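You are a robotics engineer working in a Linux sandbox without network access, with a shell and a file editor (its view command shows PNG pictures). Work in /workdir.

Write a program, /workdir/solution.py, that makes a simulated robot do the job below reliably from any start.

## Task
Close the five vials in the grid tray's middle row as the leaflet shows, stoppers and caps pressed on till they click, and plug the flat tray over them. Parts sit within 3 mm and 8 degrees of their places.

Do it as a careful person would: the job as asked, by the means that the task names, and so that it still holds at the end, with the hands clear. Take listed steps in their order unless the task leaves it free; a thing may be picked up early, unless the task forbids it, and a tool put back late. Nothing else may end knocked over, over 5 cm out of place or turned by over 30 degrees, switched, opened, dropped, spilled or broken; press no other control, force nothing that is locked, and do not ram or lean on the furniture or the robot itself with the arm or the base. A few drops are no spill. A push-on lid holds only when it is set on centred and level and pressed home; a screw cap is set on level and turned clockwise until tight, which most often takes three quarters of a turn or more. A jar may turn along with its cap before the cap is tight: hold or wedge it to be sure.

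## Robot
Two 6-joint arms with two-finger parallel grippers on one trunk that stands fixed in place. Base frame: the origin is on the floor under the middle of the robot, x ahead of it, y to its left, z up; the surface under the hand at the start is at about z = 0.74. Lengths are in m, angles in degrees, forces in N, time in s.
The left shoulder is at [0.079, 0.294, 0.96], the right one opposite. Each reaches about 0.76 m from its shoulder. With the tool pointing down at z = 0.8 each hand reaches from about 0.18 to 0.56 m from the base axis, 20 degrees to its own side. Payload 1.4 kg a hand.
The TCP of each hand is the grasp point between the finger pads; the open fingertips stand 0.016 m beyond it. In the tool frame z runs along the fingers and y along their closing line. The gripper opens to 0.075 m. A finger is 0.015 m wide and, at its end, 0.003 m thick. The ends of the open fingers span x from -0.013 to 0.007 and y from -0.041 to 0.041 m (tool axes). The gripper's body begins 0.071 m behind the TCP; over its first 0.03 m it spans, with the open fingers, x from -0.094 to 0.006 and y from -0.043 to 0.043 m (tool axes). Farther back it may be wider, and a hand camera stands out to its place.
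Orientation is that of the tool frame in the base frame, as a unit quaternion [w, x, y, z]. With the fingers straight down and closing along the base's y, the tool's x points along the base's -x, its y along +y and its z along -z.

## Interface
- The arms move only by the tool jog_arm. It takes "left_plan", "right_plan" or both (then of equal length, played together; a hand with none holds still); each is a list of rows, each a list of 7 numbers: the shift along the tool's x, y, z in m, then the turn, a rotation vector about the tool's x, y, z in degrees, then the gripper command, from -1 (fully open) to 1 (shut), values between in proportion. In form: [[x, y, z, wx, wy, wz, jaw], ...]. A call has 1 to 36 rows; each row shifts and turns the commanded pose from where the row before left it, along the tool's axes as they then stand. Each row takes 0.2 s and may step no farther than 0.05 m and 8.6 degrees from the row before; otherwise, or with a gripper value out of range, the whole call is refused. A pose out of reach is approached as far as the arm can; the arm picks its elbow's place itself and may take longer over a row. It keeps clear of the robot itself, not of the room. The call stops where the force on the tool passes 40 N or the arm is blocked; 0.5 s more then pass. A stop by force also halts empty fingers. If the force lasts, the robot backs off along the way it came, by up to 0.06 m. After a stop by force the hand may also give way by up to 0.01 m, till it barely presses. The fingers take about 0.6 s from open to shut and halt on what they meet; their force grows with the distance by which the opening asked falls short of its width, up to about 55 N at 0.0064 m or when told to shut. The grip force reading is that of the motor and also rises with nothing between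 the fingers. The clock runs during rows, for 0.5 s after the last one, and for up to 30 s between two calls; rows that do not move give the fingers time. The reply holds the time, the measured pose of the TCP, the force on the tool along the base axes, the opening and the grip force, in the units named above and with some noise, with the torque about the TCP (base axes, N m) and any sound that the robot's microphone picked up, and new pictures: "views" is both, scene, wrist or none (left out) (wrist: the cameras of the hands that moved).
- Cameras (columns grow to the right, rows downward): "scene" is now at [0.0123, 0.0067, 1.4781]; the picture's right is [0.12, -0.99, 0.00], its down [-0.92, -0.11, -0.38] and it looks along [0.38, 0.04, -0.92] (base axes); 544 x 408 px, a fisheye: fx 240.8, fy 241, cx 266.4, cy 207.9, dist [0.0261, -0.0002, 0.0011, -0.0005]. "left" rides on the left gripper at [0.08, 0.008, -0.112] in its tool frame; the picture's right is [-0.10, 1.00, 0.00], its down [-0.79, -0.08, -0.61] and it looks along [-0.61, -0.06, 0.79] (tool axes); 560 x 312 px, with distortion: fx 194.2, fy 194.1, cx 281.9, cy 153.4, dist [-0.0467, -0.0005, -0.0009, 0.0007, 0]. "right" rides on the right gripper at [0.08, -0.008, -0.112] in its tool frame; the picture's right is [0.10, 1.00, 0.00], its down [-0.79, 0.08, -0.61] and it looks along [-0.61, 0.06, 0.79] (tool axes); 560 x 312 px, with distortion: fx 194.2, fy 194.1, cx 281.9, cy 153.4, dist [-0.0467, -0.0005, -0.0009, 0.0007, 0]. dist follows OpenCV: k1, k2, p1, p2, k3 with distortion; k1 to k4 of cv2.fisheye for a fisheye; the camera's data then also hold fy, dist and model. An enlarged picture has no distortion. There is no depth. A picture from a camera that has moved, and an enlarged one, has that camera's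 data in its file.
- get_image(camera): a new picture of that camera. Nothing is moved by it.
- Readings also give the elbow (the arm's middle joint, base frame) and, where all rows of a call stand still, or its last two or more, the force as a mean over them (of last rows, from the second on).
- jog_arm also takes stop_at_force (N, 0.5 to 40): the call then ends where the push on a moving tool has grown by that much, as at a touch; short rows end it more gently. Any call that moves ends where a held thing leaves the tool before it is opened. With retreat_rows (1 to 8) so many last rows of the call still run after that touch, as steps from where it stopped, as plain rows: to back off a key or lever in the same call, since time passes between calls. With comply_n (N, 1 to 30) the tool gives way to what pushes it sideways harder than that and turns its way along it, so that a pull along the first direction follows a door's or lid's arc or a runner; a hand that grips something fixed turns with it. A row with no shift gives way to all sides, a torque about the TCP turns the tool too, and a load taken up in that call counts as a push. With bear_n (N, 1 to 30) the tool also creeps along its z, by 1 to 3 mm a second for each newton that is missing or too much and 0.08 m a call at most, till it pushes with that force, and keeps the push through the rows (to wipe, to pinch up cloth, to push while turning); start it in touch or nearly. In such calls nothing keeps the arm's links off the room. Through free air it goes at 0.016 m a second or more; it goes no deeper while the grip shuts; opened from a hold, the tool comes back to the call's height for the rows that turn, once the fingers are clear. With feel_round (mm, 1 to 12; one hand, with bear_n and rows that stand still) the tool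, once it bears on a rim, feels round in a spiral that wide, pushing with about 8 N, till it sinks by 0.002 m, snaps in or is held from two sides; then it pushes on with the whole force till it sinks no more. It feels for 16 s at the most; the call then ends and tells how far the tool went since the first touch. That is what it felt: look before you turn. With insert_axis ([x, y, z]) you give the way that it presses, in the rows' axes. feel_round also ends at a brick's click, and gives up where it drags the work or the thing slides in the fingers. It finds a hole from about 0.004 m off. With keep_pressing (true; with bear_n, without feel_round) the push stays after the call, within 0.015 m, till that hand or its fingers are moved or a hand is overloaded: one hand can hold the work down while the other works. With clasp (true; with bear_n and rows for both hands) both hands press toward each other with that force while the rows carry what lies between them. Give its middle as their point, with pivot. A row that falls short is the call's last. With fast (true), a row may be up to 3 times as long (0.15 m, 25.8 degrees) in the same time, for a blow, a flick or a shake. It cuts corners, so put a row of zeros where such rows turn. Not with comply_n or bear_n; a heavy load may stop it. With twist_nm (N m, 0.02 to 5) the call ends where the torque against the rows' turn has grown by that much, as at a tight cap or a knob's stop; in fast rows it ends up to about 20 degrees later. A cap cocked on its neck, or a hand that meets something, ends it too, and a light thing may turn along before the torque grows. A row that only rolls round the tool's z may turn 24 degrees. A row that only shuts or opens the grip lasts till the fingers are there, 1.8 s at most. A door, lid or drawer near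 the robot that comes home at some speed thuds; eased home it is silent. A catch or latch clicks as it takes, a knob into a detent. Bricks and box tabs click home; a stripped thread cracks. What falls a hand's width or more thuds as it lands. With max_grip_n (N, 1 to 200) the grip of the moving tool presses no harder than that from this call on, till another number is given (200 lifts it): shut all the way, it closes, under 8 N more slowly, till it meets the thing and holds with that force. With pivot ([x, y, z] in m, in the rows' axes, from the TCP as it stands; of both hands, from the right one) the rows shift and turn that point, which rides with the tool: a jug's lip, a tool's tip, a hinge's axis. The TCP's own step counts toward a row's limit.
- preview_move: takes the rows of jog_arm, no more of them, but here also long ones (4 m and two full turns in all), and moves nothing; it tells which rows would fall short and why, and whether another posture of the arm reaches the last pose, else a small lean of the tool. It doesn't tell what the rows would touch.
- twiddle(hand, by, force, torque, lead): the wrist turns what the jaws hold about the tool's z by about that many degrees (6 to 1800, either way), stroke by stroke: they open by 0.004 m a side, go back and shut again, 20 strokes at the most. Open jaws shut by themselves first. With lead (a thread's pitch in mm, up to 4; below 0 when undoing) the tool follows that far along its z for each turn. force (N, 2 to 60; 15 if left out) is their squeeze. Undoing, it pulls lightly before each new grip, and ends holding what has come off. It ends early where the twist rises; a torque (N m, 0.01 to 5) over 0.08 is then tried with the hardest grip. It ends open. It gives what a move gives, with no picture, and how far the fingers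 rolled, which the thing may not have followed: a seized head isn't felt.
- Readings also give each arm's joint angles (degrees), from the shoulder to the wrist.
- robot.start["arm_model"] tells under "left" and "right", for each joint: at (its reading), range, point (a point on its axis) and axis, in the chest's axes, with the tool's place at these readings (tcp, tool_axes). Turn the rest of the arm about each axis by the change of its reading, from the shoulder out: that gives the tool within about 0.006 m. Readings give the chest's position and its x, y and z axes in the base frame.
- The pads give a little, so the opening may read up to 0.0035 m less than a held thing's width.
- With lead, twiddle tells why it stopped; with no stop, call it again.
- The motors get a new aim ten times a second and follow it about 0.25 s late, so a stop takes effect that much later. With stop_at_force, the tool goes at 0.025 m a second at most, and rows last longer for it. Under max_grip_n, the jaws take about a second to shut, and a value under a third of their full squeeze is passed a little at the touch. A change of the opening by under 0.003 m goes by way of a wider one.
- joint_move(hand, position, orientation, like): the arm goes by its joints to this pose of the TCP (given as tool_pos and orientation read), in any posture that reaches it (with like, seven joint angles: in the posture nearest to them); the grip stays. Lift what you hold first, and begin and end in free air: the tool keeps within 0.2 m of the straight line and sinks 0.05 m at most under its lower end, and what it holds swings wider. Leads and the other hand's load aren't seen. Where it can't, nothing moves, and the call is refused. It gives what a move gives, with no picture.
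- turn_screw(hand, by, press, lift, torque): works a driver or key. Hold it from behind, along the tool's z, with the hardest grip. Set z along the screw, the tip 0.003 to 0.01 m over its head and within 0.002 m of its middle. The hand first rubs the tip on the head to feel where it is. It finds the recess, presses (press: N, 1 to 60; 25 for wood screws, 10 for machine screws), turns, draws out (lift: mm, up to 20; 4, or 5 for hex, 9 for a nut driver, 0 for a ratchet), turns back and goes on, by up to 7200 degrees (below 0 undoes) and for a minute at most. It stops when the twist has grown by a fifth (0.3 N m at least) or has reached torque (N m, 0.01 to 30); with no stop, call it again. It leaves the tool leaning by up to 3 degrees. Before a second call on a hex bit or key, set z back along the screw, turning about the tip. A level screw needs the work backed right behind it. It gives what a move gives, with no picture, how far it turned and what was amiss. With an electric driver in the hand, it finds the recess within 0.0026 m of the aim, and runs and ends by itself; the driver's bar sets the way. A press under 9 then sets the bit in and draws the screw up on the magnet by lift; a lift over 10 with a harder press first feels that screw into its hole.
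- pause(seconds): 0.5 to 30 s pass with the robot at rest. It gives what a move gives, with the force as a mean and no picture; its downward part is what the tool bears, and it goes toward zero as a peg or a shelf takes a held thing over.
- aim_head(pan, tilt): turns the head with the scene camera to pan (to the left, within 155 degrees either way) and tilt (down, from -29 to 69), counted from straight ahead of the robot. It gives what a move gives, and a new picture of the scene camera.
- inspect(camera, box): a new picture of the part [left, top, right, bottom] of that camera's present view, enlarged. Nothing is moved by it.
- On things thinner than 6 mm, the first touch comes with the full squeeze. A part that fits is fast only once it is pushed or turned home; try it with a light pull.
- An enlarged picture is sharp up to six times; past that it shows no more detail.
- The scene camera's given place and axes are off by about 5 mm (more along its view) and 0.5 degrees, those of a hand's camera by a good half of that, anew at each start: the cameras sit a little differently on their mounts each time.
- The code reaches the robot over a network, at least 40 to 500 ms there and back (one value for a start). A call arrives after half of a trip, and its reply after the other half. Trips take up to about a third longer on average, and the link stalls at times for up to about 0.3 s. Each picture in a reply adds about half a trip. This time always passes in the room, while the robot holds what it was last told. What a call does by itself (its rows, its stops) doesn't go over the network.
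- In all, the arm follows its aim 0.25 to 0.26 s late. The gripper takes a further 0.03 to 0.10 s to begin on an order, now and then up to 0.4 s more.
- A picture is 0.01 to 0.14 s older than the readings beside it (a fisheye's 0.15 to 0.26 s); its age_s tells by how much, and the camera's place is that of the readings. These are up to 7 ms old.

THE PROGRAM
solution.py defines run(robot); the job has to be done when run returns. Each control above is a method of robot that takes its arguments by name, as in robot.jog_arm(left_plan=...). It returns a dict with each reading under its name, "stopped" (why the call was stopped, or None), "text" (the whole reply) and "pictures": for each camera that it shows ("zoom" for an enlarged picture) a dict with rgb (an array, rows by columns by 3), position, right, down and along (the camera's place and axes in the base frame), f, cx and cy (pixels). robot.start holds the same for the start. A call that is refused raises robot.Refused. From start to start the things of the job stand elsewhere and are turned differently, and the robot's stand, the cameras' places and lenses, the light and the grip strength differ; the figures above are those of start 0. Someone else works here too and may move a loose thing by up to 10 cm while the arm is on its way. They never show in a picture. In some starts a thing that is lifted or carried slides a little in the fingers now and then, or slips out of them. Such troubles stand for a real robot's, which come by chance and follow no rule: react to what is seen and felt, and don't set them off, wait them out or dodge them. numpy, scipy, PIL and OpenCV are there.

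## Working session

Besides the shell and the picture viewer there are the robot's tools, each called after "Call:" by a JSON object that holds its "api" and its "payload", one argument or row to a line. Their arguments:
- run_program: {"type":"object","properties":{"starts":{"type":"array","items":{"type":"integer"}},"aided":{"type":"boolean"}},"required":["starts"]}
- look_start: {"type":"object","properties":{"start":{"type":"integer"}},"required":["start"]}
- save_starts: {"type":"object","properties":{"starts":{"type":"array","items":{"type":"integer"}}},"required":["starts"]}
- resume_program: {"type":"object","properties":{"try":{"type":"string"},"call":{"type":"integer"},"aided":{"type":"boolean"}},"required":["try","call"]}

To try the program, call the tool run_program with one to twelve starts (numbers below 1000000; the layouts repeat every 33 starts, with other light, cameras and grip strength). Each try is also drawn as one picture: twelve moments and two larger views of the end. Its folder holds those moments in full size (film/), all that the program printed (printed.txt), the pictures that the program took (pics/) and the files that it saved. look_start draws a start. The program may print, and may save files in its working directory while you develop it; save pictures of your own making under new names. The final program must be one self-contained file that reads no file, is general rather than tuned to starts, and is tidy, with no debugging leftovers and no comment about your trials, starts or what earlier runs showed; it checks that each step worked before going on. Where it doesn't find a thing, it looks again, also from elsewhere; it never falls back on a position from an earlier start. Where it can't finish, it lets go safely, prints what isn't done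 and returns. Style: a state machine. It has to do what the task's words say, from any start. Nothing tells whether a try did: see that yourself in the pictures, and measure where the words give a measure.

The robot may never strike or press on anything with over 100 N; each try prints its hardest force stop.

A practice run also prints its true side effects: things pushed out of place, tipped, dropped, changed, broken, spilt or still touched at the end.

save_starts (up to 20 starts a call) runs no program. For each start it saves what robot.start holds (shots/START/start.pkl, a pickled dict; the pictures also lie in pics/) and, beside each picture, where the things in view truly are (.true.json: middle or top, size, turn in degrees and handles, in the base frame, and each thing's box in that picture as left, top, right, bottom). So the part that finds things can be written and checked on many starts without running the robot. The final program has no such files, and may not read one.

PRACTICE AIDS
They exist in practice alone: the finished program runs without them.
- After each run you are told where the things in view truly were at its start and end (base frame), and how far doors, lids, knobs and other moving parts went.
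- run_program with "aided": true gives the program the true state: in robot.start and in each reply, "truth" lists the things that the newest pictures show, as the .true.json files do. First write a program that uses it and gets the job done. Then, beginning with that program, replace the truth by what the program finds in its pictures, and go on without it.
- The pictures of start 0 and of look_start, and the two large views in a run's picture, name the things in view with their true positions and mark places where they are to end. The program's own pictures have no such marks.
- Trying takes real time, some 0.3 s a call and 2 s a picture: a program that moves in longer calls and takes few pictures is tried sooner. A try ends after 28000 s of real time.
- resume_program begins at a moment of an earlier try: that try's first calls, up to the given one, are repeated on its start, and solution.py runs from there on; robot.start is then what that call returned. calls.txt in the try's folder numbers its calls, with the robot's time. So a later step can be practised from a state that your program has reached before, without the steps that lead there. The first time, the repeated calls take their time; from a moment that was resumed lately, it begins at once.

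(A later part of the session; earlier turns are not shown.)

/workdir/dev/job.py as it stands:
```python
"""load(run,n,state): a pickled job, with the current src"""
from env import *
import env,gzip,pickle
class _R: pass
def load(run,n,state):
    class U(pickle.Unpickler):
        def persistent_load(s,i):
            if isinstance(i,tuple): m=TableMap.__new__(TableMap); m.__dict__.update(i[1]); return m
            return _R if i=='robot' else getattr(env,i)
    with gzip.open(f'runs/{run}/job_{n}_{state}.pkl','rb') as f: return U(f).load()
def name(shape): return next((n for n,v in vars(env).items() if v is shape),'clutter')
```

```bash
cd /workdir; wc -l src/*; cat dev/t61.py
```

```text
   424 src/10_geometry.py
   137 src/20_models.py
   104 src/25_kinds.py
   292 src/27_survey.py
   236 src/30_arm.py
   230 src/40_planning.py
   213 src/50_handling.py
   391 src/60_job.py
  2027 total
"""put_away at all slants, and lying parts"""
from job import *
import time
for run,n,st in (('035_start75',906,'choose'),('035_start48',1049,'choose')):
    n=min(k for f in glob.glob(f'runs/{run}/job_*_{st}.pkl') if (k:=int(f.split('job_')[1].split('_')[0]))>=n-5); j=load(run,n,st); h0=j.held; c=h0(CAP.centre); print(run,n,'slant',180-h0.tilt/DEG)
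    for d in (0,-10,10,25,40,80,120,-80,-120):
        j.held=Pose(c)@spun(Y,-d*DEG)@Pose(-c)@h0; t=time.time()
        try: p=j.planner.put_away(j.arm,j.true_grip,True); print('  %.0f: %s %.1f tilt %.0f %.0fs'%(180-j.held.tilt/DEG,p.place,p.cost,p.target.tilt/DEG,time.time()-t),end=';')
        except Trouble: print(d,'NONE')
    print()
    for tilt,yaw in [(90,y) for y in range(0,360,60)]+[(180,0)]:
        part=spun(Z,yaw*DEG)@CAPS.resting(tilt)+[.4,.15,TABLE]; o=[]; t=time.time()
        for j.regrips in range(5):
            p=j.planner.fetch([part]); o.append('%s%.0f/%.0f>%.0f'%(p.arm.side[0],p.cost,180-p.grip.poses.tilt/DEG,p.target.tilt/DEG))
            if p.place!=ON_TABLE: break
            part=Pose([*p.target.p[:2],TABLE]) if is_alike(p.target,Pose()) else p.target
        print('  ',tilt,yaw,*o,'%.0fs'%(time.time()-t))
```

```bash
cd /workdir; cat src/25_kinds.py src/40_planning.py
```

```text
# ---------------------------------------------------------------- the parts and their grips

Thing = namedtuple("Thing", "shape pose")


class Grips(namedtuple("Grips", "poses widths costs exits")):
    """Arrays: the tool's poses in the part's frame, the widths between the pads, how unwelcome each grip is,
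    and the shifts, in the tool's frame, that take the open fingers off the part."""

    @staticmethod
    def of(poses, width, costs, way_off=0 * X):
        return Grips(poses, np.full(len(poses), width), np.zeros(len(poses)) + costs, way_off @ poses.R)

    def only(self, index):
        return Grips(*(each[index] for each in self))

    def __add__(self, other):
        return Grips(Pose.stack([self.poses, other.poses]), *joined([self[1:], other[1:]]))


def pinching(heading, pitch, depth):
    """Leaning poses of the tool whose pads reach `depth` below the origin."""
    pitches, index = np.unique(np.clip(wrap(pitch, np.pi), -30 * DEG, 50 * DEG), return_inverse=True)
    return leaning(heading, pitch) @ Pose(-np.array([pad_point(each, depth) for each in pitches])[index])


def round_grips(width, height, depth):
    """Grips across a round part, at every slant to its axis; at some 25 degrees the camera shows it best."""
    slants = np.r_[-180:180:5, 42.5, 47.5] * DEG
    costs = np.interp(slants / DEG, [-10, 0, 15, 25, 35, 50, 55], [4, 1.6, 0.25, 0, 0.1, 0.5, 5])
    return Grips.of(pinching(0, slants, depth * MM) + Z * height * MM, width * MM, costs)


def cover_grips():
    """Grips on the rim, as one holds a plate, and across the cover, from either face."""
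    along, depth, angle, roll = combinations(np.arange(-99, 100, 11) * MM, np.array([11, 15]) * MM,
                                             np.arange(20, 161, 10) * DEG, [-np.pi / 2, np.pi / 2])
    tips = np.c_[along, depth - 27 * MM, np.full(len(along), SLAB.centre[2])]
    grips = Grips.of(leaning(angle, np.pi / 2) @ spun(Z, roll) @ Pose([-MM, 0, -FINGER_TIP]) + tips, 16.5 * MM,
                     1.5 + (along / (70 * MM)) ** 2 + 0.5 * (depth < 13 * MM), -35 * MM * Y)
    along, pitch = combinations(np.arange(-75, 76, 15) * MM, np.arange(-30, 61, 5) * DEG)
    for face, depth in ((Pose(), 10 * MM), (spun(X, np.pi), 5 * MM)):
        grips += Grips.of(face @ pinching(0, pitch, depth) + (SLAB.centre + np.outer(along, X)), 54 * MM,
                          (along / (40 * MM)) ** 2, face(35 * MM * Z))
    grips = grips.only(grips.poses.inverse(COVER.points)[..., 2].min(1) > -0.13)
    for width in np.unique(grips.widths):
        hand, some = hand_balls(width + FINGER_PLAY), grips.widths == width
        gaps = COVER.distance(grips.poses[some](hand[:, :3])) - hand[:, 3]
        grips.costs[some] += np.where(gaps.min(1) > 0, 3 * np.exp(-gaps[:, hand[:, 2] < -0.07].min(1) / (5 * MM)), np.inf)
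    return grips.only(np.isfinite(grips.costs))


@dataclass(eq=False)
class Kind:
    """What the program knows of one kind of part. Heights are those of its foot over the tray's top."""
    name: str
    shape: Shape
    grips: Grips
    feature: object           # gives the picture values that fall across its outline
    contrast: float           # by at least this much
    entry: float              # the height at which it first meets its seat
    home: float               # the height at which it is home
    leeway: float             # how far short of home it is surely in its seat
    rests: tuple              # the tilts, in degrees, at which it rests; it is put down at the last only in need
    details: tuple = ()       # shapes whose outlines show within its own
    hollows: tuple = ()       # and the darker ones that do so from below
    clicks: bool = False
    feet: tuple = ((0, 0, 0),)
    symmetry: int = 36
    squeeze: float = 30
    precision: float = 0.9 * MM

    @property
    def turns(self):
        return spun(Z, np.arange(self.symmetry) * 2 * np.pi / self.symmetry)

    def outline(self, eye, above=-np.inf):
        hollows = [shape.outline(eye) for shape in self.hollows if eye[2] < 0]
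        points, normals = joined([shape.outline(eye) for shape in (self.shape, *self.details)]
                                 + [(points, -normals) for points, normals in hollows])
        return points[points[:, 2] > above], normals[points[:, 2] > above]

    def resting(self, tilt):
        """The part's pose on a surface at the origin, its middle over it."""
        pose = spun(X, tilt * DEG) @ Pose(-self.shape.centre)
        return pose + Z * -pose(self.shape.points)[:, 2].min()

    def way_out(self, tools, exits):
        """The shift that takes open fingers clear of the part: straight up, where the grip has no exit of its own."""
        return (tools.R @ exits[..., None])[..., 0] + Z * (4 * MM if exits.any() else self.shape.height / 2 + 18 * MM)


VIALS = Kind("vial", VIAL, round_grips(24.8, 28.5, 7), colours, 0.03,
             entry=0, home=-16 * MM, leeway=5 * MM, rests=(0, 92), details=(VIAL_LIP, POWDER))
STOPPERS = Kind("stopper", STOPPER, round_grips(19, 11, 5), darkness, 0.05,
                entry=32 * MM, home=23 * MM, leeway=6.5 * MM, rests=(0, 69, 180), clicks=True)
CAPS = Kind("cap", CAP, round_grips(25.7, 9, 5.5), blueness, 0.06,
            entry=36 * MM, home=25.7 * MM, leeway=2.5 * MM, rests=(0, 90, 180), hollows=(CAP_MOUTH,), clicks=True)
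COVERS = Kind("cover", COVER, cover_grips(), colours, 0.05,
              entry=0, home=-PIN_LENGTH, leeway=4.5 * MM, rests=(64, 90, 180, 0), feet=tuple(SOCKETS),
              symmetry=2, squeeze=200, precision=1.5 * MM)
SMALL_PARTS = (VIALS, STOPPERS, CAPS)


# ---------------------------------------------------------------- routes and grips

ROOMY = 60 * MM
GRAZE = 5 * MM
HOVER = 55 * MM


def clearance(balls, things, most=ROOMY):
    """The least gap, up to `most`, between each set of balls and the things."""
    centres, radii = balls[..., :3], balls[..., 3]
    low, high = (centres - radii[..., None]).min(1) - most, (centres + radii[..., None]).max(1) + most
    gaps = np.full(len(balls), most)
    for shape, pose in things:
        corners = pose(shape.points)
        near = ((low < corners.max(0)) & (high > corners.min(0))).all(1)
        gaps[near] = np.minimum(gaps[near], (shape.distance(pose.inverse(centres[near])) - radii[near]).min(1))
    return gaps


def headroom(balls):
    return (balls[..., 2] - balls[..., 3]).min(1) - TABLE


def raised(arm, angles, level):
    """The angles that have the tool at least at that level, and no nearer the arm's base than need be."""
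    tool = arm.model.tool(angles)
    pulls = np.outer(np.r_[0:0.2:0.015, 0:-0.1:-0.02], unit((arm.base - tool.p) * [1, 1, 0]))
    options = arm.model.solve(tool + pulls + Z * max(level - tool.p[2], 0))
    return next(iter(options[slack(options) >= min(slack(angles) - 1e-3, 0)]), angles)


def find_route(arm, goal, things, hand, margin):
    """The lowest way to `goal` that keeps `margin` from all things but near its ends, else the one that is least tight."""
    ends, routes = (arm.angles, arm.angles_for(goal)), []
    levels = TABLE + np.array([0, 0.09, 0.12, 0.15, 0.19, 0.25, 0.33])
    detours = ((0, 0), (0.3, 0), (0, 0.05), (0, -0.05), (0.6, 0))
    for (lift, swing), level, inward in itertools.product(detours, levels, (0, 0.25)):
        first, last = (raised(arm, end + [swing, 0, 0, 0, 0, 0], level) for end in ends)
        middles = np.linspace(first, last, 5)[1:4] if lift else np.array([first + last]) / 2
        middles = (middles + [0, -inward - lift, inward, 0, 0, 0]).clip(LOWEST_ANGLES, HIGHEST_ANGLES)
        corners = np.array([ends[0], first, *(raised(arm, middle, level) for middle in middles), last, ends[1]])
        angles = np.concatenate([np.linspace(a, b, 2 + int(abs(b - a).max() / DEG)) for a, b in zip(corners, corners[1:])])
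        balls = arm.model.balls(angles, hand)
        way = np.r_[0, np.cumsum(norm(np.diff(balls[..., :3], axis=0)).max(1))]
        gaps = np.minimum(clearance(balls, things), headroom(balls))
        wanted = np.minimum(margin, np.minimum(gaps[0] + 0.2 * way, gaps[-1] + 0.2 * (way[-1] - way)))
        routes.append(((wanted - gaps).max(), angles, way, gaps))
        if routes[-1][0] < 2 * MM:
            break
    _, angles, way, gaps = min(routes, key=lambda route: route[0])
    if gaps.min() < min(0, gaps[0], gaps[-1]) - 2 * MM:
        raise Trouble(f"there is no free way for the {arm.side} arm")
    paces = np.clip(0.55 * minimum_filter1d(gaps, 7), 7 * MM, 30 * MM)
    rows = np.r_[0, np.cumsum(np.diff(way) / paces[1:])]
    marks = np.linspace(0, rows[-1], 2 + int(rows[-1]))[1:]
    return [(each, 45 * MM) for each in np.stack([np.interp(marks, rows, joint) for joint in angles.T], 1)]


def travel(arm, goal, things, load=NO_LOAD, margin=22 * MM, rest=2):
    hand = np.r_[hand_balls(max(arm.opening, arm.asked_opening)), load]
    arm.follow(find_route(arm, goal, things, hand, margin), rest)


def parking_pose(arm, things, load):
    """The pose nearest the arm's own place, out of the head's sight, in which its load touches nothing."""
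    out, roll = combinations([0, 0.05, 0.1], both_ways(90 * DEG, 15 * DEG))
    tools = arm.park @ spun(Z, roll) + np.outer(out, unit(arm.park.p - arm.base))
    return tools[clearance(placed(tools, load), things).argmax()]


def lookouts(arm, points, things, margin, random):
    """Joint angles, of many kinds, at which the hand is in free air and its camera has most of the points in sight."""
    count, middle = 4000, points.mean(0)
    heading, pitch, roll = random.uniform([-50, 0, -75], [50, 70, 75], (count, 3)).T * DEG
    tools = leaning(bearing(middle - arm.base) + heading, pitch) @ spun(Z, roll)
    tools += middle - (tools @ arm.mount @ Pose(random.uniform([-0.08, -0.09, 0.16], [0.08, 0.02, 0.3], (count, 3)))).p
    angles = arm.model.solve(tools)
    tools, angles = tools[slack(angles) > 5 * DEG], angles[slack(angles) > 5 * DEG]
    view = View(arm.lens, arm.mount)
    for slab in finger_slabs(FULLY_OPEN, MM):
        view.mask(slab)
    balls = arm.model.balls(angles, hand_balls(FULLY_OPEN))
    return angles[(view.shows(view.project(tools.inverse(points))).mean(1) > 0.8)
                  & (unit(tools(arm.mount.p) - middle)[:, 2] > 0.45)
                  & (np.minimum(clearance(balls, things), headroom(balls)) >= margin)]


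def is_hidden(arm, tools, targets, things):
    """For each pose of the tool, whether the things hide its target from the hand's camera."""
    sight = np.linspace(tools(arm.mount.p), targets, 20, axis=1)[:, 2:-2]
    return clearance(np.insert(sight, 3, 4 * MM, axis=2), things, MM) < 0


def awkwardness(arm, tools, targets, opening, things):
    """Grows as the joints near their ends, as the hand nears the things, and where these hide the targets;
    infinite where a pose cannot be taken."""
    costs, hand = np.full(len(tools), np.inf), hand_balls(opening)
    angles = arm.model.solve(tools)
    able = np.flatnonzero(slack(angles) > 0)
    balls = arm.model.balls(angles[able], hand)
    able, balls = able[headroom(balls) > 0], balls[headroom(balls) > 0]
    gaps = np.minimum(clearance(balls, things, 25 * MM), headroom(balls[:, np.flatnonzero(hand[:, 2] < -30 * MM)]))
    able, gaps = able[gaps > -GRAZE], gaps[gaps > -GRAZE]
    costs[able] = (6 * np.exp(-gaps / (5 * MM)) + 12 * (gaps < 0) + 3 * np.exp(-slack(angles[able]) / (8 * DEG))
                   + 8 * is_hidden(arm, tools[able], targets[able], things))
    return costs


def pressing_pose(arm, tip, target, things):
    """An easy pose, not far from the present one, that has the tip of the closed fingers at the target."""
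    tools = leaning(*combinations(np.arange(-120, 121, 5) * DEG, np.arange(10, 51, 2.5) * DEG)) @ Pose(-tip) + target
    costs = awkwardness(arm, tools, tools.p, 0, things) + 6 * norm(arm.pose.step_to(tools)[:, 3:])
    costs[slack(arm.model.solve(tools + Z * -30 * MM)) < 0] = np.inf
    if not np.isfinite(costs.min()):
        raise Trouble(f"the {arm.side} arm cannot press there")
    return tools[costs.argmin()]


# A pose of a part, and where that is. For each arm and grip: the cost, and the best of the part's like poses.
Stop = namedtuple("Stop", "place costs parts")
# Who takes the part, from where and how; then where it goes: to a seat, given by its number, or to one of two others.
Plan = namedtuple("Plan", "cost arm part grip target place")
ON_TABLE, IN_THE_AIR = "table", "air"
NO_PLAN = Plan(np.inf, None, None, None, None, None)


class Planner:
    """Chooses arm and grip for parts of one kind; where no single grip will do, by way of the table or the other hand."""
    EASY = 7.0
    LEAN = 18                 # a small part that is put down at this tilt comes to stand upright

    def __init__(self, scene, kind, seats, arms, troubles, regrips):
        self.scene, self.kind, self.seats, self.arms, self.grips = scene, kind, seats, arms, kind.grips
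        self.random = np.random.default_rng(troubles + 100 * (regrips // 3))
        self.noise, self.regrip_cost = 0.5 * troubles, 3.0 + regrips

    def stop(self, pose, things, place=ON_TABLE, allowed=True):
        grips, parts = self.grips, pose @ self.kind.turns
        tools = parts[None] @ grips.poses[:, None]
        tips, way_out = tools(FINGER_TIP * Z), self.kind.way_out(tools, grips.exits[:, None])
        costs = np.where(allowed, self.noise * self.random.random((len(self.arms), len(grips.poses), len(parts))), np.inf)
        lifted = tools + Z * {ON_TABLE: 40 * MM, IN_THE_AIR: 0}.get(place, HOVER - self.kind.home)
        for arm, own in zip(self.arms, costs):
            own[slack(arm.model.solve(lifted)) < -2 * DEG] = np.inf
            for each, width in itertools.product((tools, tools + way_out), np.unique(grips.widths)):
                some = np.isfinite(own) & (grips.widths == width)[:, None]
                own[some] += awkwardness(arm, each[some], tips[some], width + FINGER_PLAY, things) / 2
        return Stop(place, costs.min(2), parts[costs.argmin(2)])

    def seat_stops(self):
        """A hand that is nearly level guides a small part badly into its seat."""
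        poses = self.scene.tray @ Pose(HOLES + Z * self.kind.home)
        level = (self.kind in SMALL_PARTS) & (self.grips.poses.axis[:, 2] > -0.6)
        stops = [self.stop(poses[seat], self.scene.without(poses.p[seat]), seat) for seat in self.seats]
        return [stop._replace(costs=stop.costs + 10 * level) for stop in stops]

    def offer(self, arm, part, grip, things):
        """The stop at which the other arm takes the part from this one."""
        body = arm.body(part @ grip.poses, grip.widths + FINGER_PLAY)
        return self.stop(part, things + [body], IN_THE_AIR, [[[each is not arm]] for each in self.arms])

    def leg(self, take, give, onward=0.0):
        """The best plan in which one arm keeps one grip."""
        costs = take.costs + self.grips.costs + give.costs + onward
        best = arm, grip = np.unravel_index(costs.argmin(), costs.shape)
        return Plan(costs[best], self.arms[arm], take.parts[best], self.grips.only(grip), give.parts[best], give.place)

    def free_places(self, things, tilts):
        """Random poses in which the part could lie on the table; for the cover, also poses on its stand."""
        count, chart, rests = 3000, self.scene.map, Pose.stack([self.kind.resting(tilt) for tilt in tilts])
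        poses = spun(Z, self.random.uniform(0, 2 * np.pi, count)) @ rests[self.random.integers(len(rests), size=count)]
        poses += self.random.uniform([0.25, -0.4, TABLE], [0.62, 0.4, TABLE], (count, 3))
        balls = placed(poses, self.kind.shape.balls)
        on_table = chart.value(cv2.erode(chart.top, np.ones((61, 61))), balls[..., :3] * [1, 1, 0] + Z * TABLE).all(1)
        stands = [pose @ COVER_ON_STAND for shape, pose in things if shape is STAND and self.kind is COVERS]
        return [*poses[on_table][clearance(balls[on_table], things, 20 * MM) >= 20 * MM][:60],
                *(pose @ Pose(X * self.random.uniform(-15, 15) * MM) for pose in stands)]

    def hand_overs(self, take, onward, things):
        """Plans that hold the cover out for the other hand, in random poses between the arms."""
        for *middle, yaw, roll in self.random.uniform([0.33, -0.1, 0.88, 0, 0], [0.5, 0.1, 0.98, 7, 7], (60, 5)):
            pose = spun(Z, yaw) @ spun(X, roll) @ Pose(-SLAB.centre) + middle
            plan = self.leg(take, self.stop(pose, things, IN_THE_AIR, np.isfinite(take.costs)[..., None]))
            if np.isfinite(plan.cost) and clearance(placed(pose[None], COVER.balls), things) > 40 * MM:
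                offer = self.offer(plan.arm, plan.target, plan.grip, things)
                yield plan._replace(cost=plan.cost + self.regrip_cost + (offer.costs + self.grips.costs + onward).min())

    def first_leg(self, plan, take, give, things):
        """The given plan or, if that is awkward and they are better, the first of several legs."""
        stops = []
        for patience in range(5):
            if plan.cost < self.EASY + 2.5 * patience:
                break
            tilts = self.kind.rests if patience > 1 and np.isinf(plan.cost) else self.kind.rests[:-1]
            if patience and self.kind in SMALL_PARTS:
                tilts += (self.LEAN,)
            stops += [self.stop(pose, things) for pose in self.free_places(things, tilts)]
            costs, onward = np.reshape([stop.costs for stop in stops], (-1, *give.costs.shape)), give.costs
            for _ in range(3):
                values = (costs + self.grips.costs + onward).min((1, 2), initial=100) + self.regrip_cost
                onward = np.minimum(onward, (costs + values[:, None, None]).min(0, initial=np.inf))
            others = self.hand_overs(take, onward, things) if self.kind is COVERS else ()
            plan = min([plan, *map(partial(self.leg, take), stops, values), *others], key=lambda each: each.cost)
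        if not np.isfinite(plan.cost):
            raise Trouble(f"no way is found to move the {self.kind.name}")
        return plan

    def fetch(self, parts):
        """The next move, given the loose parts' poses."""
        takes, gives = [self.stop(pose, self.scene.without(pose.p)) for pose in parts], self.seat_stops()
        plans = [[self.leg(take, give) for give in gives] for take in takes]
        costs = np.array([[plan.cost for plan in row] for row in plans]).clip(0, 2 * self.EASY)
        costs += [[min(take.costs.min(), 20) / 100] for take in takes]
        part, seat = min(zip(*linear_sum_assignment(costs)), key=costs.__getitem__)
        return self.first_leg(plans[part][seat], takes[part], gives[seat], self.scene.without(parts[part].p))

    def take_over(self, arm, grip):
        """The other arm's move with the part that this one holds out."""
        take, give = self.offer(arm, arm.pose @ grip.poses.inverse, grip, self.scene.things), self.seat_stops()[0]
        return self.first_leg(self.leg(take, give), take, give, self.scene.things)

    def put_away(self, arm, grip, may_keep):
        """The way to a new grip on the part that the arm holds or, if that is very awkward, to a seat in the old one."""
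        self.grips += grip.only(None)
        give = self.seat_stops()[0]
        take = Stop(None, np.full(give.costs.shape, np.inf), give.parts)
        take.costs[self.arms.index(arm), -1] = 0
        return self.first_leg(self.leg(take, give, 12 if may_keep else np.inf), take, give, self.scene.things)
```

```bash
cd /workdir; cat src/20_models.py; cat dev/job.py
```

```text
# ---------------------------------------------------------------- shapes

STOPPER = Shape(Block((5.5, 0), (6.1, 0.7), (6.1, 8.9)), Block((9.35, 8.9), (9.35, 12.2), (8.75, 12.8)))
CAP = Shape(Block((12.35, 0), (12.65, 0.3), (12.65, 12.8), (11.45, 14)))
CAP_MOUTH = Shape(Block((10.3, 0), (10.3, 0.1)))
VIAL = Shape(Block((11, 0), (12.4, 1.5), (12.4, 32), (11.5, 35.5), (8, 40)), Block((8, 40), (8, 44)),
             Block((9.5, 44), (10, 44.5), (10, 47.3), (9.3, 48)), pace=MM)
VIAL_LIP = Shape(VIAL.blocks[-1])
CLOSED_VIAL = Shape(Block((13, 0), (13, 40)))
CLOSED_ROW = Shape(Block((14, 0), (14, 40), half=(88, 0)))
POWDER = Shape(Block((10.4, 1.5), (11.2, 2.5), (11.2, 13.2)), pace=MM)

POSTS = [Shape(Block((2.2, 0), (2.8, 0.6), (2.8, 10.3), at=(x, 0)), Block((6, 10.3), (6, 52.4), at=(x, 0)), pace=2 * MM)
         for x in (-122, 122)]
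SLAB = Block((4.6, 52.3), (8.1, 53.8), (9.6, 57.3), (9.6, 65.7), (8.6, 68), (6.3, 69), half=(127.2, 17.5))
COVER = Shape(SLAB, *POSTS[0].blocks, *POSTS[1].blocks, pace=3 * MM)
HOLLOW = Shape(Block((4, 66.2), (4, 66.4), half=(126, 16.6)), pace=4 * MM)
PIN_LENGTH = 10.3 * MM

STAND = Shape(Block((0.5, 0), (0.5, 2), half=(90, 40)),
              *(Block((0.5, 2), (0.5, 57), half=(3.5, 34.5), at=(x, 0)) for x in (-75.5, 75.5)), pace=4 * MM)
COVER_ON_STAND = Pose(4.7 * MM * Z)
LEAFLET = Shape(Block((1, 0), (1, 305), half=(1, 213)), pace=8 * MM)
LEAFLET_LEAN = spun(Y, 30.5 * DEG)
TRUNK = Shape(Block((20, 0), (20, 1020), half=(115, 340)), Block((40, 0), (40, 1600), half=(120, 110)))

TRAY = Shape(Block((8, -28), (8, 0), half=(129, 56)))
TRAY_HALF = np.array([137, 64]) * MM
TRAY_TOP = TABLE + 28 * MM
HOLE_PITCH = 44 * MM
HOLE_RADIUS = 13 * MM
HOLES = np.array([[i * HOLE_PITCH, j * 38 * MM, 0] for j in (0, -1, 1) for i in range(-2, 3)])
SOCKETS = np.array([[-122, 0, 0], [122, 0, 0]]) * MM


def cover_outline(eye):
    """The silhouette, and the darker posts where they stand before the slab."""
    parts = [COVER.outline(eye)]
    for points, normals in (post.outline(eye) for post in POSTS if eye[2] < SLAB.centre[2]):
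        before = SLAB.beside(points, eye) < 0
        parts.append((points[before], -normals[before]))
    return joined(parts)


def hollow_cover_outline(eye):
    """The silhouette and, from above, the edge of the hollow."""
    return joined([shape.outline(eye) for shape in (COVER, HOLLOW) if shape is COVER or eye[2] > COVER.height + 20 * MM])


def straight_edge(a, b, count):
    return np.linspace(a, b, count + 2)[1:-1]


def across_sight(points, tangents, outward, eye):
    """Normals of edges that are square to the line of sight, on the side of `outward`."""
    normals = unit(np.cross(points - eye, tangents))
    return normals * np.sign((normals * outward).sum(-1))[:, None]


def tray_outline(eye):
    """Edges of the grid tray's top face; the normals point from white to dark."""
    out = np.tile(circle(16), (len(HOLES), 1))
    bore = np.repeat(HOLES, 16, 0) + out * HOLE_RADIUS
    chamfer_seen = ((eye - bore) * (Z - out)).sum(1) > 0
    points, normals = [bore + np.where(chamfer_seen[:, None], -Z, out) * MM], [-out]
    for axis, side in itertools.product((0, 1), (-1, 1)):
        normal, along = np.eye(3)[axis] * side, np.eye(3)[1 - axis] * (TRAY_HALF[1 - axis] - 8 * MM)
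        middle = normal * (TRAY_HALF[axis] - 0.3 * MM) - Z * 0.3 * MM
        points.append(straight_edge(middle - along, middle + along, 12 + 14 * axis))
        normals.append(np.tile(normal, (len(points[-1]), 1)))
    points, normals = np.concatenate(points), np.concatenate(normals)
    return points, across_sight(points, np.cross(Z, normals), normals, eye)


# ---------------------------------------------------------------- the hand, in the tool's frame

FULLY_OPEN = 75 * MM
FINGER_PLAY = 14 * MM
FINGER_TIP = 16 * MM
FINGER_FLAT = 6.5 * MM
FINGER_EDGE = np.array([[-21.6, 0, -4], [-9.4, 0, 11], [-4.5, 0, 16],
                        [6.3, 1.2, 16], [6.3, 2.8, 16], [6.5, 4.2, 7], [6.5, 6.2, -4]]) * MM


def finger_flare(back):
    """The x of a finger's flared edge, `back` behind its tip."""
    return np.interp(back, np.array([0, 36, 62, 90]) * MM, np.array([-4.5, -35, -82, -94]) * MM)


def finger_thickness(back):
    return np.interp(back, np.array([0, 33, 66, 90]) * MM, np.array([2.8, 9, 30, 30]) * MM)


def finger_section(opening, side, back, margin=0.0, count=2):
    return np.stack(combinations(np.linspace(finger_flare(back) - margin, FINGER_FLAT + margin, count),
                                 side * (opening / 2 + np.array([-margin, finger_thickness(back) + margin])),
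                                 [FINGER_TIP - back]), -1)


def finger_slabs(opening, margin):
    """Corners of the convex pieces of both fingers."""
    backs = np.array([0, 33, 48, 62, 88]) * MM - margin
    return [np.concatenate([finger_section(opening, side, back, margin) for back in pair])
            for side in (-1, 1) for pair in zip(backs, backs[1:])]


def fingertips_outline(eye):
    parts = []
    for side in (-1, 1):
        corners, out = (FINGER_EDGE + Y * FULLY_OPEN / 2) * [1, side, 1], Y * side
        for first, count, outward in ((0, 20, -out), (1, 12, -out), (3, 6, Z), (4, 14, out), (5, 14, out)):
            a, b = corners[first:first + 2]
            points = straight_edge(a, b, count)
            parts.append((points, across_sight(points, b - a, outward, eye)))
    return joined(parts)


def hand_balls(opening):
    """Balls that stand for the hand; they grow toward the wrist, whose place is less sure."""
    fingers = [finger_section(opening, side, back * MM, count=2 + back // 20)
               for side in (-1, 1) for back in (0, 7, 14, 22, 32, 42, 52, 64, 86)]
    body = np.stack(combinations(np.linspace(-94, 6, 4), np.linspace(-48, 48, 4), [-71, -101]), -1) * MM
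    motors = [[-44, 0, z, 36] for z in (-120, -150, -180)]
    stalk = [[x, 0, -122, 10] for x in (10, 30, 50, 70)]
    camera = [[88 + x, y, z - 122, 5.5] for x, z in ((7, 1), (-1, 7), (-7, -1), (1, -7)) for y in (-12, 12)]
    balls = np.r_[np.pad(np.concatenate(fingers + [body]), ((0, 0), (0, 1))), np.array(motors + stalk + camera) * MM]
    balls[:, 3] += MM + 0.025 * norm(balls[:, :3] - Z * FINGER_TIP)
    return balls


def pad_point(pitch, depth):
    """The middle of a leaning pad's level section, `depth` above its lowest corner."""
    pad = np.concatenate([finger_section(0, 0, back, count=60) for back in np.arange(0, 30, 0.25) * MM])
    height = leaning(0, pitch)(pad)[:, 2]
    return pad[abs(height - height.min() - depth) < 0.2 * MM].mean(0)
"""load(run,n,state): a pickled job, with the current src"""
from env import *
import env,gzip,pickle
class _R: pass
def load(run,n,state):
    class U(pickle.Unpickler):
        def persistent_load(s,i):
            if isinstance(i,tuple): m=TableMap.__new__(TableMap); m.__dict__.update(i[1]); return m
            return _R if i=='robot' else getattr(env,i)
    with gzip.open(f'runs/{run}/job_{n}_{state}.pkl','rb') as f: return U(f).load()
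def name(shape): return next((n for n,v in vars(env).items() if v is shape),'clutter')
```

```bash
cd /workdir; cat src/30_arm.py
```

```text
# ---------------------------------------------------------------- arms

SHOULDER, UPPER_ARM, FOREARM, WRIST = 0.02 * X, 0.264 * Z, 0.245 * X + 0.06 * Z, 0.074 * X
LINKS = ((Z, SHOULDER), (Y, UPPER_ARM), (Y, FOREARM), (Y, WRIST), (Z, 0 * X), (X, 0 * X))
FLANGE = spun(Y, np.pi / 2) @ Pose([0.044, 0, 0.1663])
LOWEST_ANGLES = np.array([-135, -12, -60, -83, -72, -112]) * DEG
HIGHEST_ANGLES = np.array([135, 110, 62, 83, 72, 112]) * DEG
STIFFNESS = np.array([80, 100, 100, 10, 10, 10])
MOST_FRICTION = np.array([20, 20, 11])
NO_LOAD = np.zeros((0, 4))


def link_frames(angles):
    """The frames at the ends of an arm's links, from its base."""
    steps = (spun(axis, angle) @ Pose(link) for (axis, link), angle in zip(LINKS, np.moveaxis(angles, -1, 0)))
    return list(itertools.accumulate(steps, Pose.__matmul__))


def joint_angles(tool):
    """The angles, elbow up, for a tool pose given from the arm's base; out of reach the arm comes out straight."""
    wrist = tool @ FLANGE.inverse
    swing = bearing(wrist.p)
    wrist = spun(Z, -swing) @ wrist
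    R = wrist.R
    pitch, roll = np.arctan2(-R[..., 2, 0], R[..., 0, 0]), np.arctan2(-R[..., 1, 2], R[..., 1, 1])
    span = wrist.p - SHOULDER - spun(Y, pitch)(WRIST)
    upper, fore = norm(UPPER_ARM), norm(FOREARM)
    bend = np.arccos(np.clip((norm(span) ** 2 - upper ** 2 - fore ** 2) / (2 * upper * fore), -1, 1))
    shoulder = np.arctan2(span[..., 0], span[..., 2]) - np.arctan2(fore * np.sin(bend), upper + fore * np.cos(bend))
    elbow = bend - np.arctan2(FOREARM[0], FOREARM[2])
    return np.stack([swing, shoulder, elbow, pitch - shoulder - elbow, np.arcsin(R[..., 1, 0].clip(-1, 1)), roll], -1)


def slack(angles):
    """How far the joints are from the nearest end of their ranges."""
    return np.minimum(angles - LOWEST_ANGLES, HIGHEST_ANGLES - angles).min(-1)


def rows_between(start, goal, jaw, pace):
    shift, spin = goal.p - start.p, turn_of(start.R.T @ goal.R)
    count = int(np.ceil(max(1, norm(shift) / pace, norm(spin) / min(8 * DEG, 5 * pace))))
    return [[*map(float, shift @ start.R @ turn(spin * i / count) / count), *map(float, spin / count / DEG), jaw]
            for i in range(count)]


class Kinematics:
    """Where the tool truly is at the angles that the motors read.

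    The errors are: the joints' zeros, their sag, a shift and turn at the tool, and those of the head camera's frame.
    """
    SPREAD = np.r_[np.array([1.2, 1.5, 1.5, 3, 2, 3, 0.6, 0.6, 0.6, 0.4, 0.5]) * DEG,
                   [0.7 * MM] * 3, [0.3 * DEG] * 3, 8 * MM, 8 * MM, 2 * MM, 0.4 * DEG]
    USUAL_SAG = np.array([0.4, 0.3, 0.6, 0.9, 0.5]) * DEG

    def __init__(self, base, errors=0 * SPREAD):
        self.errors = errors
        self.base = spun(Z, errors[20]) @ Pose(base) + errors[17:20]
        self.tip = Pose().stepped(errors[11:17])

    def bend(self, angles):
        _, upper, elbow, wrist, yaw, _ = np.moveaxis(angles, -1, 0)
        fore, pitch = np.cos(upper + elbow - 0.24), upper + elbow + wrist
        k = self.errors[6:11] + self.USUAL_SAG
        return self.errors[:6] + np.stack([0 * yaw, k[0] * np.sin(upper) + k[1] * fore, k[2] * fore,
                                           k[3] * np.cos(pitch) * np.cos(yaw), -k[4] * np.sin(pitch) * np.sin(yaw),
                                           0 * yaw], -1)

    def tool(self, angles):
        return self.base @ link_frames(angles + self.bend(angles))[-1] @ FLANGE @ self.tip

    def solve(self, tool):
        bent = joint_angles(self.base.inverse @ tool @ self.tip.inverse)
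        return bent - self.bend(bent - self.bend(bent))

    def balls(self, angles, hand):
        """The balls of a hand, and some for the forearm, at each row of angles."""
        _, elbow, wrist, _, _, last = link_frames(angles + self.bend(angles))
        forearm = self.base(np.linspace(wrist.p, elbow.p, 6, axis=1)[:, :3])
        return np.concatenate([placed(self.base @ last @ FLANGE @ self.tip, hand),
                               np.insert(forearm, 3, 42 * MM, axis=2)], 1)


class Arm:
    """One arm, moved in true poses: a model fitted to its camera's pictures corrects the readings."""

    def __init__(self, robot, side):
        self.robot, self.side = robot, side
        joints = np.array(robot.start["arm_model"][side]["point"]) + robot.start["chest position"]
        self.base = np.r_[joints[0, :2], joints[1, 2]]
        self.model = Kinematics(self.base)
        self.sightings, self.calibrated, self.snapped = [], False, False
        self.take(robot.start)
        self.aim, self.asked_opening = self.read, self.opening
        self.lens = robot.start["pictures"][side]
        self.given_mount = self.mount = self.read.inverse @ View(self.lens).pose
        outward = np.sign(self.base[1])
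        self.park = leaning(65 * DEG * outward, 10 * DEG) + self.base + [0.1, 0.25 * outward, 0.04]

    def take(self, reply):
        w, x, y, z = reply[self.side + "_orientation"]
        self.read = Pose(reply[self.side + "_tool_pos"], Rotation.from_quat([x, y, z, w]).as_matrix())
        self.opening = reply[self.side + "_gripper_width"]
        self.force = np.array(reply.get(self.side + "_mean force", reply[self.side + "_ft_force"]))
        for sound in re.findall("snap|click|pop", str(reply.get("heard"))):
            self.snapped = sound != "pop"
        self.reply = reply

    @property
    def angles(self):
        return joint_angles(self.read + -self.base)

    @property
    def pose(self):
        return self.model.tool(self.angles)

    def reading(self, angles):
        return link_frames(angles)[-1] @ FLANGE + self.base

    def angles_for(self, tool):
        angles = self.model.solve(tool)
        if slack(angles) < -5 * DEG:
            raise Trouble(f"the {self.side} arm cannot reach that far")
        return angles

    def learn(self, landmark, seen):
        """Refits the model, given where a landmark is and where it now seems to be."""
        self.sightings.append((self.angles, self.pose.inverse @ seen))
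        angles, from_tool = zip(*self.sightings)
        angles, from_tool = np.array(angles), Pose.stack(from_tool)
        weight = np.r_[[1 / MM] * 3, [4 / DEG] * 3]

        def misses(errors):
            return ((Kinematics(self.base, errors).tool(angles) @ from_tool).step_to(landmark) * weight).ravel()

        errors = self.model.errors
        for scale in (5.0, 1.2):
            errors = robust_fit(misses, errors, Kinematics.SPREAD * scale, scale)
        if norm(misses(errors).reshape(-1, 6)[:, :3]).max() > 10 or norm(errors[17:19]) > 30 * MM:
            raise Trouble(f"the {self.side} hand's views of the grid tray do not agree")
        self.model = Kinematics(self.base, errors)

    def drive(self, legs, rest=0, **options):
        """Takes the commanded pose through pairs of an aim and a pace, and then stands still for `rest` rows."""
        jaw, rows = float(np.clip(1 - 2 * self.asked_opening / FULLY_OPEN, -1, 1)), []
        for aim, pace in legs:
            rows += rows_between(self.aim, aim, jaw, pace)
            self.aim = aim
        rows += [[0, 0, 0, 0, 0, 0, jaw]] * rest
        for first in range(0, len(rows), 36):
            self.take(self.robot.jog_arm(**{self.side + "_plan": rows[first:first + 36]}, **options))
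            if self.reply["stopped"] or "out of reach" in self.reply["text"]:
                self.aim = self.read
                raise Trouble(f"the {self.side} arm stopped short ({self.reply['stopped'] or 'out of reach'})")

    def follow(self, route, rest=0):
        """Moves through free air along pairs of joint angles and a pace."""
        self.drive([(self.reading(angles), pace) for angles, pace in route], rest)
        self.aim = self.aim.stepped(0.3 * self.aim.step_to(self.read))

    def nudge(self, step, pace=6 * MM, rest=1):
        """Adds a shift, or a shift and a turn, to the commanded pose."""
        self.drive([(self.aim.stepped(np.r_[step, np.zeros(6 - len(step))]), pace)], rest)

    def step_at(self, point, shift, spin):
        """The step of the tool that shifts a point of it, and turns it about that point."""
        return np.r_[shift - np.cross(spin, self.pose.R @ point), spin]

    def slide(self, goal, pace=8 * MM, rest=1):
        """Moves straight to a pose near by."""
        self.nudge(self.read.step_to(self.reading(self.angles_for(goal))), pace, rest)

    def settle(self, goal, within, point=np.zeros(3), tries=6, turn_within=1.2 * DEG):
        """Corrects for the joints' friction till a point of the tool is where it would be at `goal`, or the hand is held up."""
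        for _ in range(tries):
            miss, spin = goal(point) - self.pose(point), self.pose.step_to(goal)[3:]
            if norm(miss / within) < 1 and norm(spin) < turn_within:
                break
            self.nudge(self.step_at(point, 0.7 * miss, 0.5 * spin))
            if norm(self.force / MOST_FRICTION) > 1:
                self.relax()
                break

    def give(self, point, force):
        """The step of the commanded pose by which the soft joints press a point of the tool with that force."""
        moved = self.reading(self.angles + 1e-5 * np.eye(6))
        torques = (moved(point) - self.read(point)) @ force / 1e-5
        return torques / STIFFNESS @ self.read.step_to(moved) / 1e-5

    def relax(self, rest=0):
        self.drive([(self.read, 12 * MM)], rest)

    def grip(self, opening, force=200):
        self.asked_opening = min(opening, FULLY_OPEN)
        self.drive([], 3, max_grip_n=force)

    def body(self, tool, opening, load=NO_LOAD):
        """The hand, its load and the forearm, as a thing in the other arm's way."""
        balls = self.model.balls(self.model.solve(tool[None]), np.r_[hand_balls(opening) + [0, 0, 0, 6 * MM], load])
        return Thing(Cloud(balls[0]), Pose())

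    def hide_in(self, view):
        ring, frames = circle(12) @ view.pose.R.T, self.model.base @ Pose.stack(link_frames(self.angles))
        for *centre, radius in placed(self.pose, hand_balls(self.opening)):
            view.mask(centre + ring * (radius + 10 * MM))
        for link in (frames.p[:2], [*frames.p[1:3], frames[2](-FOREARM * X)], frames.p[2:4]):
            view.mask(np.concatenate([corner + ring * 56 * MM for corner in link]))

    def as_view(self, picture):
        view = View(picture)
        self.read = view.pose @ self.given_mount.inverse
        view.tool = self.pose
        view.pose = view.tool @ self.mount
        for slab in finger_slabs(self.opening, 0.8 * MM):
            view.mask(view.tool(slab))
        return view

    def look(self):
        return self.as_view(self.robot.get_image(camera=self.side)["pictures"][self.side])

    def enlarge(self, point, radius):
        box = View(self.lens, self.pose @ self.mount).box_around(point, radius)
        return self.robot.inspect(camera=self.side, box=box)["pictures"]["zoom"]

    def look_at(self, point, radius):
        return self.as_view(self.enlarge(point, radius))

    def find_mount(self):
        """Finds where the camera sits from a picture of the open fingertips."""
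        view = View(self.enlarge(self.pose(Z * 8 * MM), 32 * MM), self.given_mount)
        match = best_of(match_edges(view, darkness(view.rgb), fingertips_outline, Pose(shift * MM * X),
                                    [0.02] * 3 + [0.5 * DEG] * 3, (6 * MM, 3 * MM, MM, 0, 0), 0.12) for shift in (0, 4, -4))
        if match.share > 0.6:
            self.mount = match.pose.inverse @ self.given_mount
        return match.share > 0.6
```

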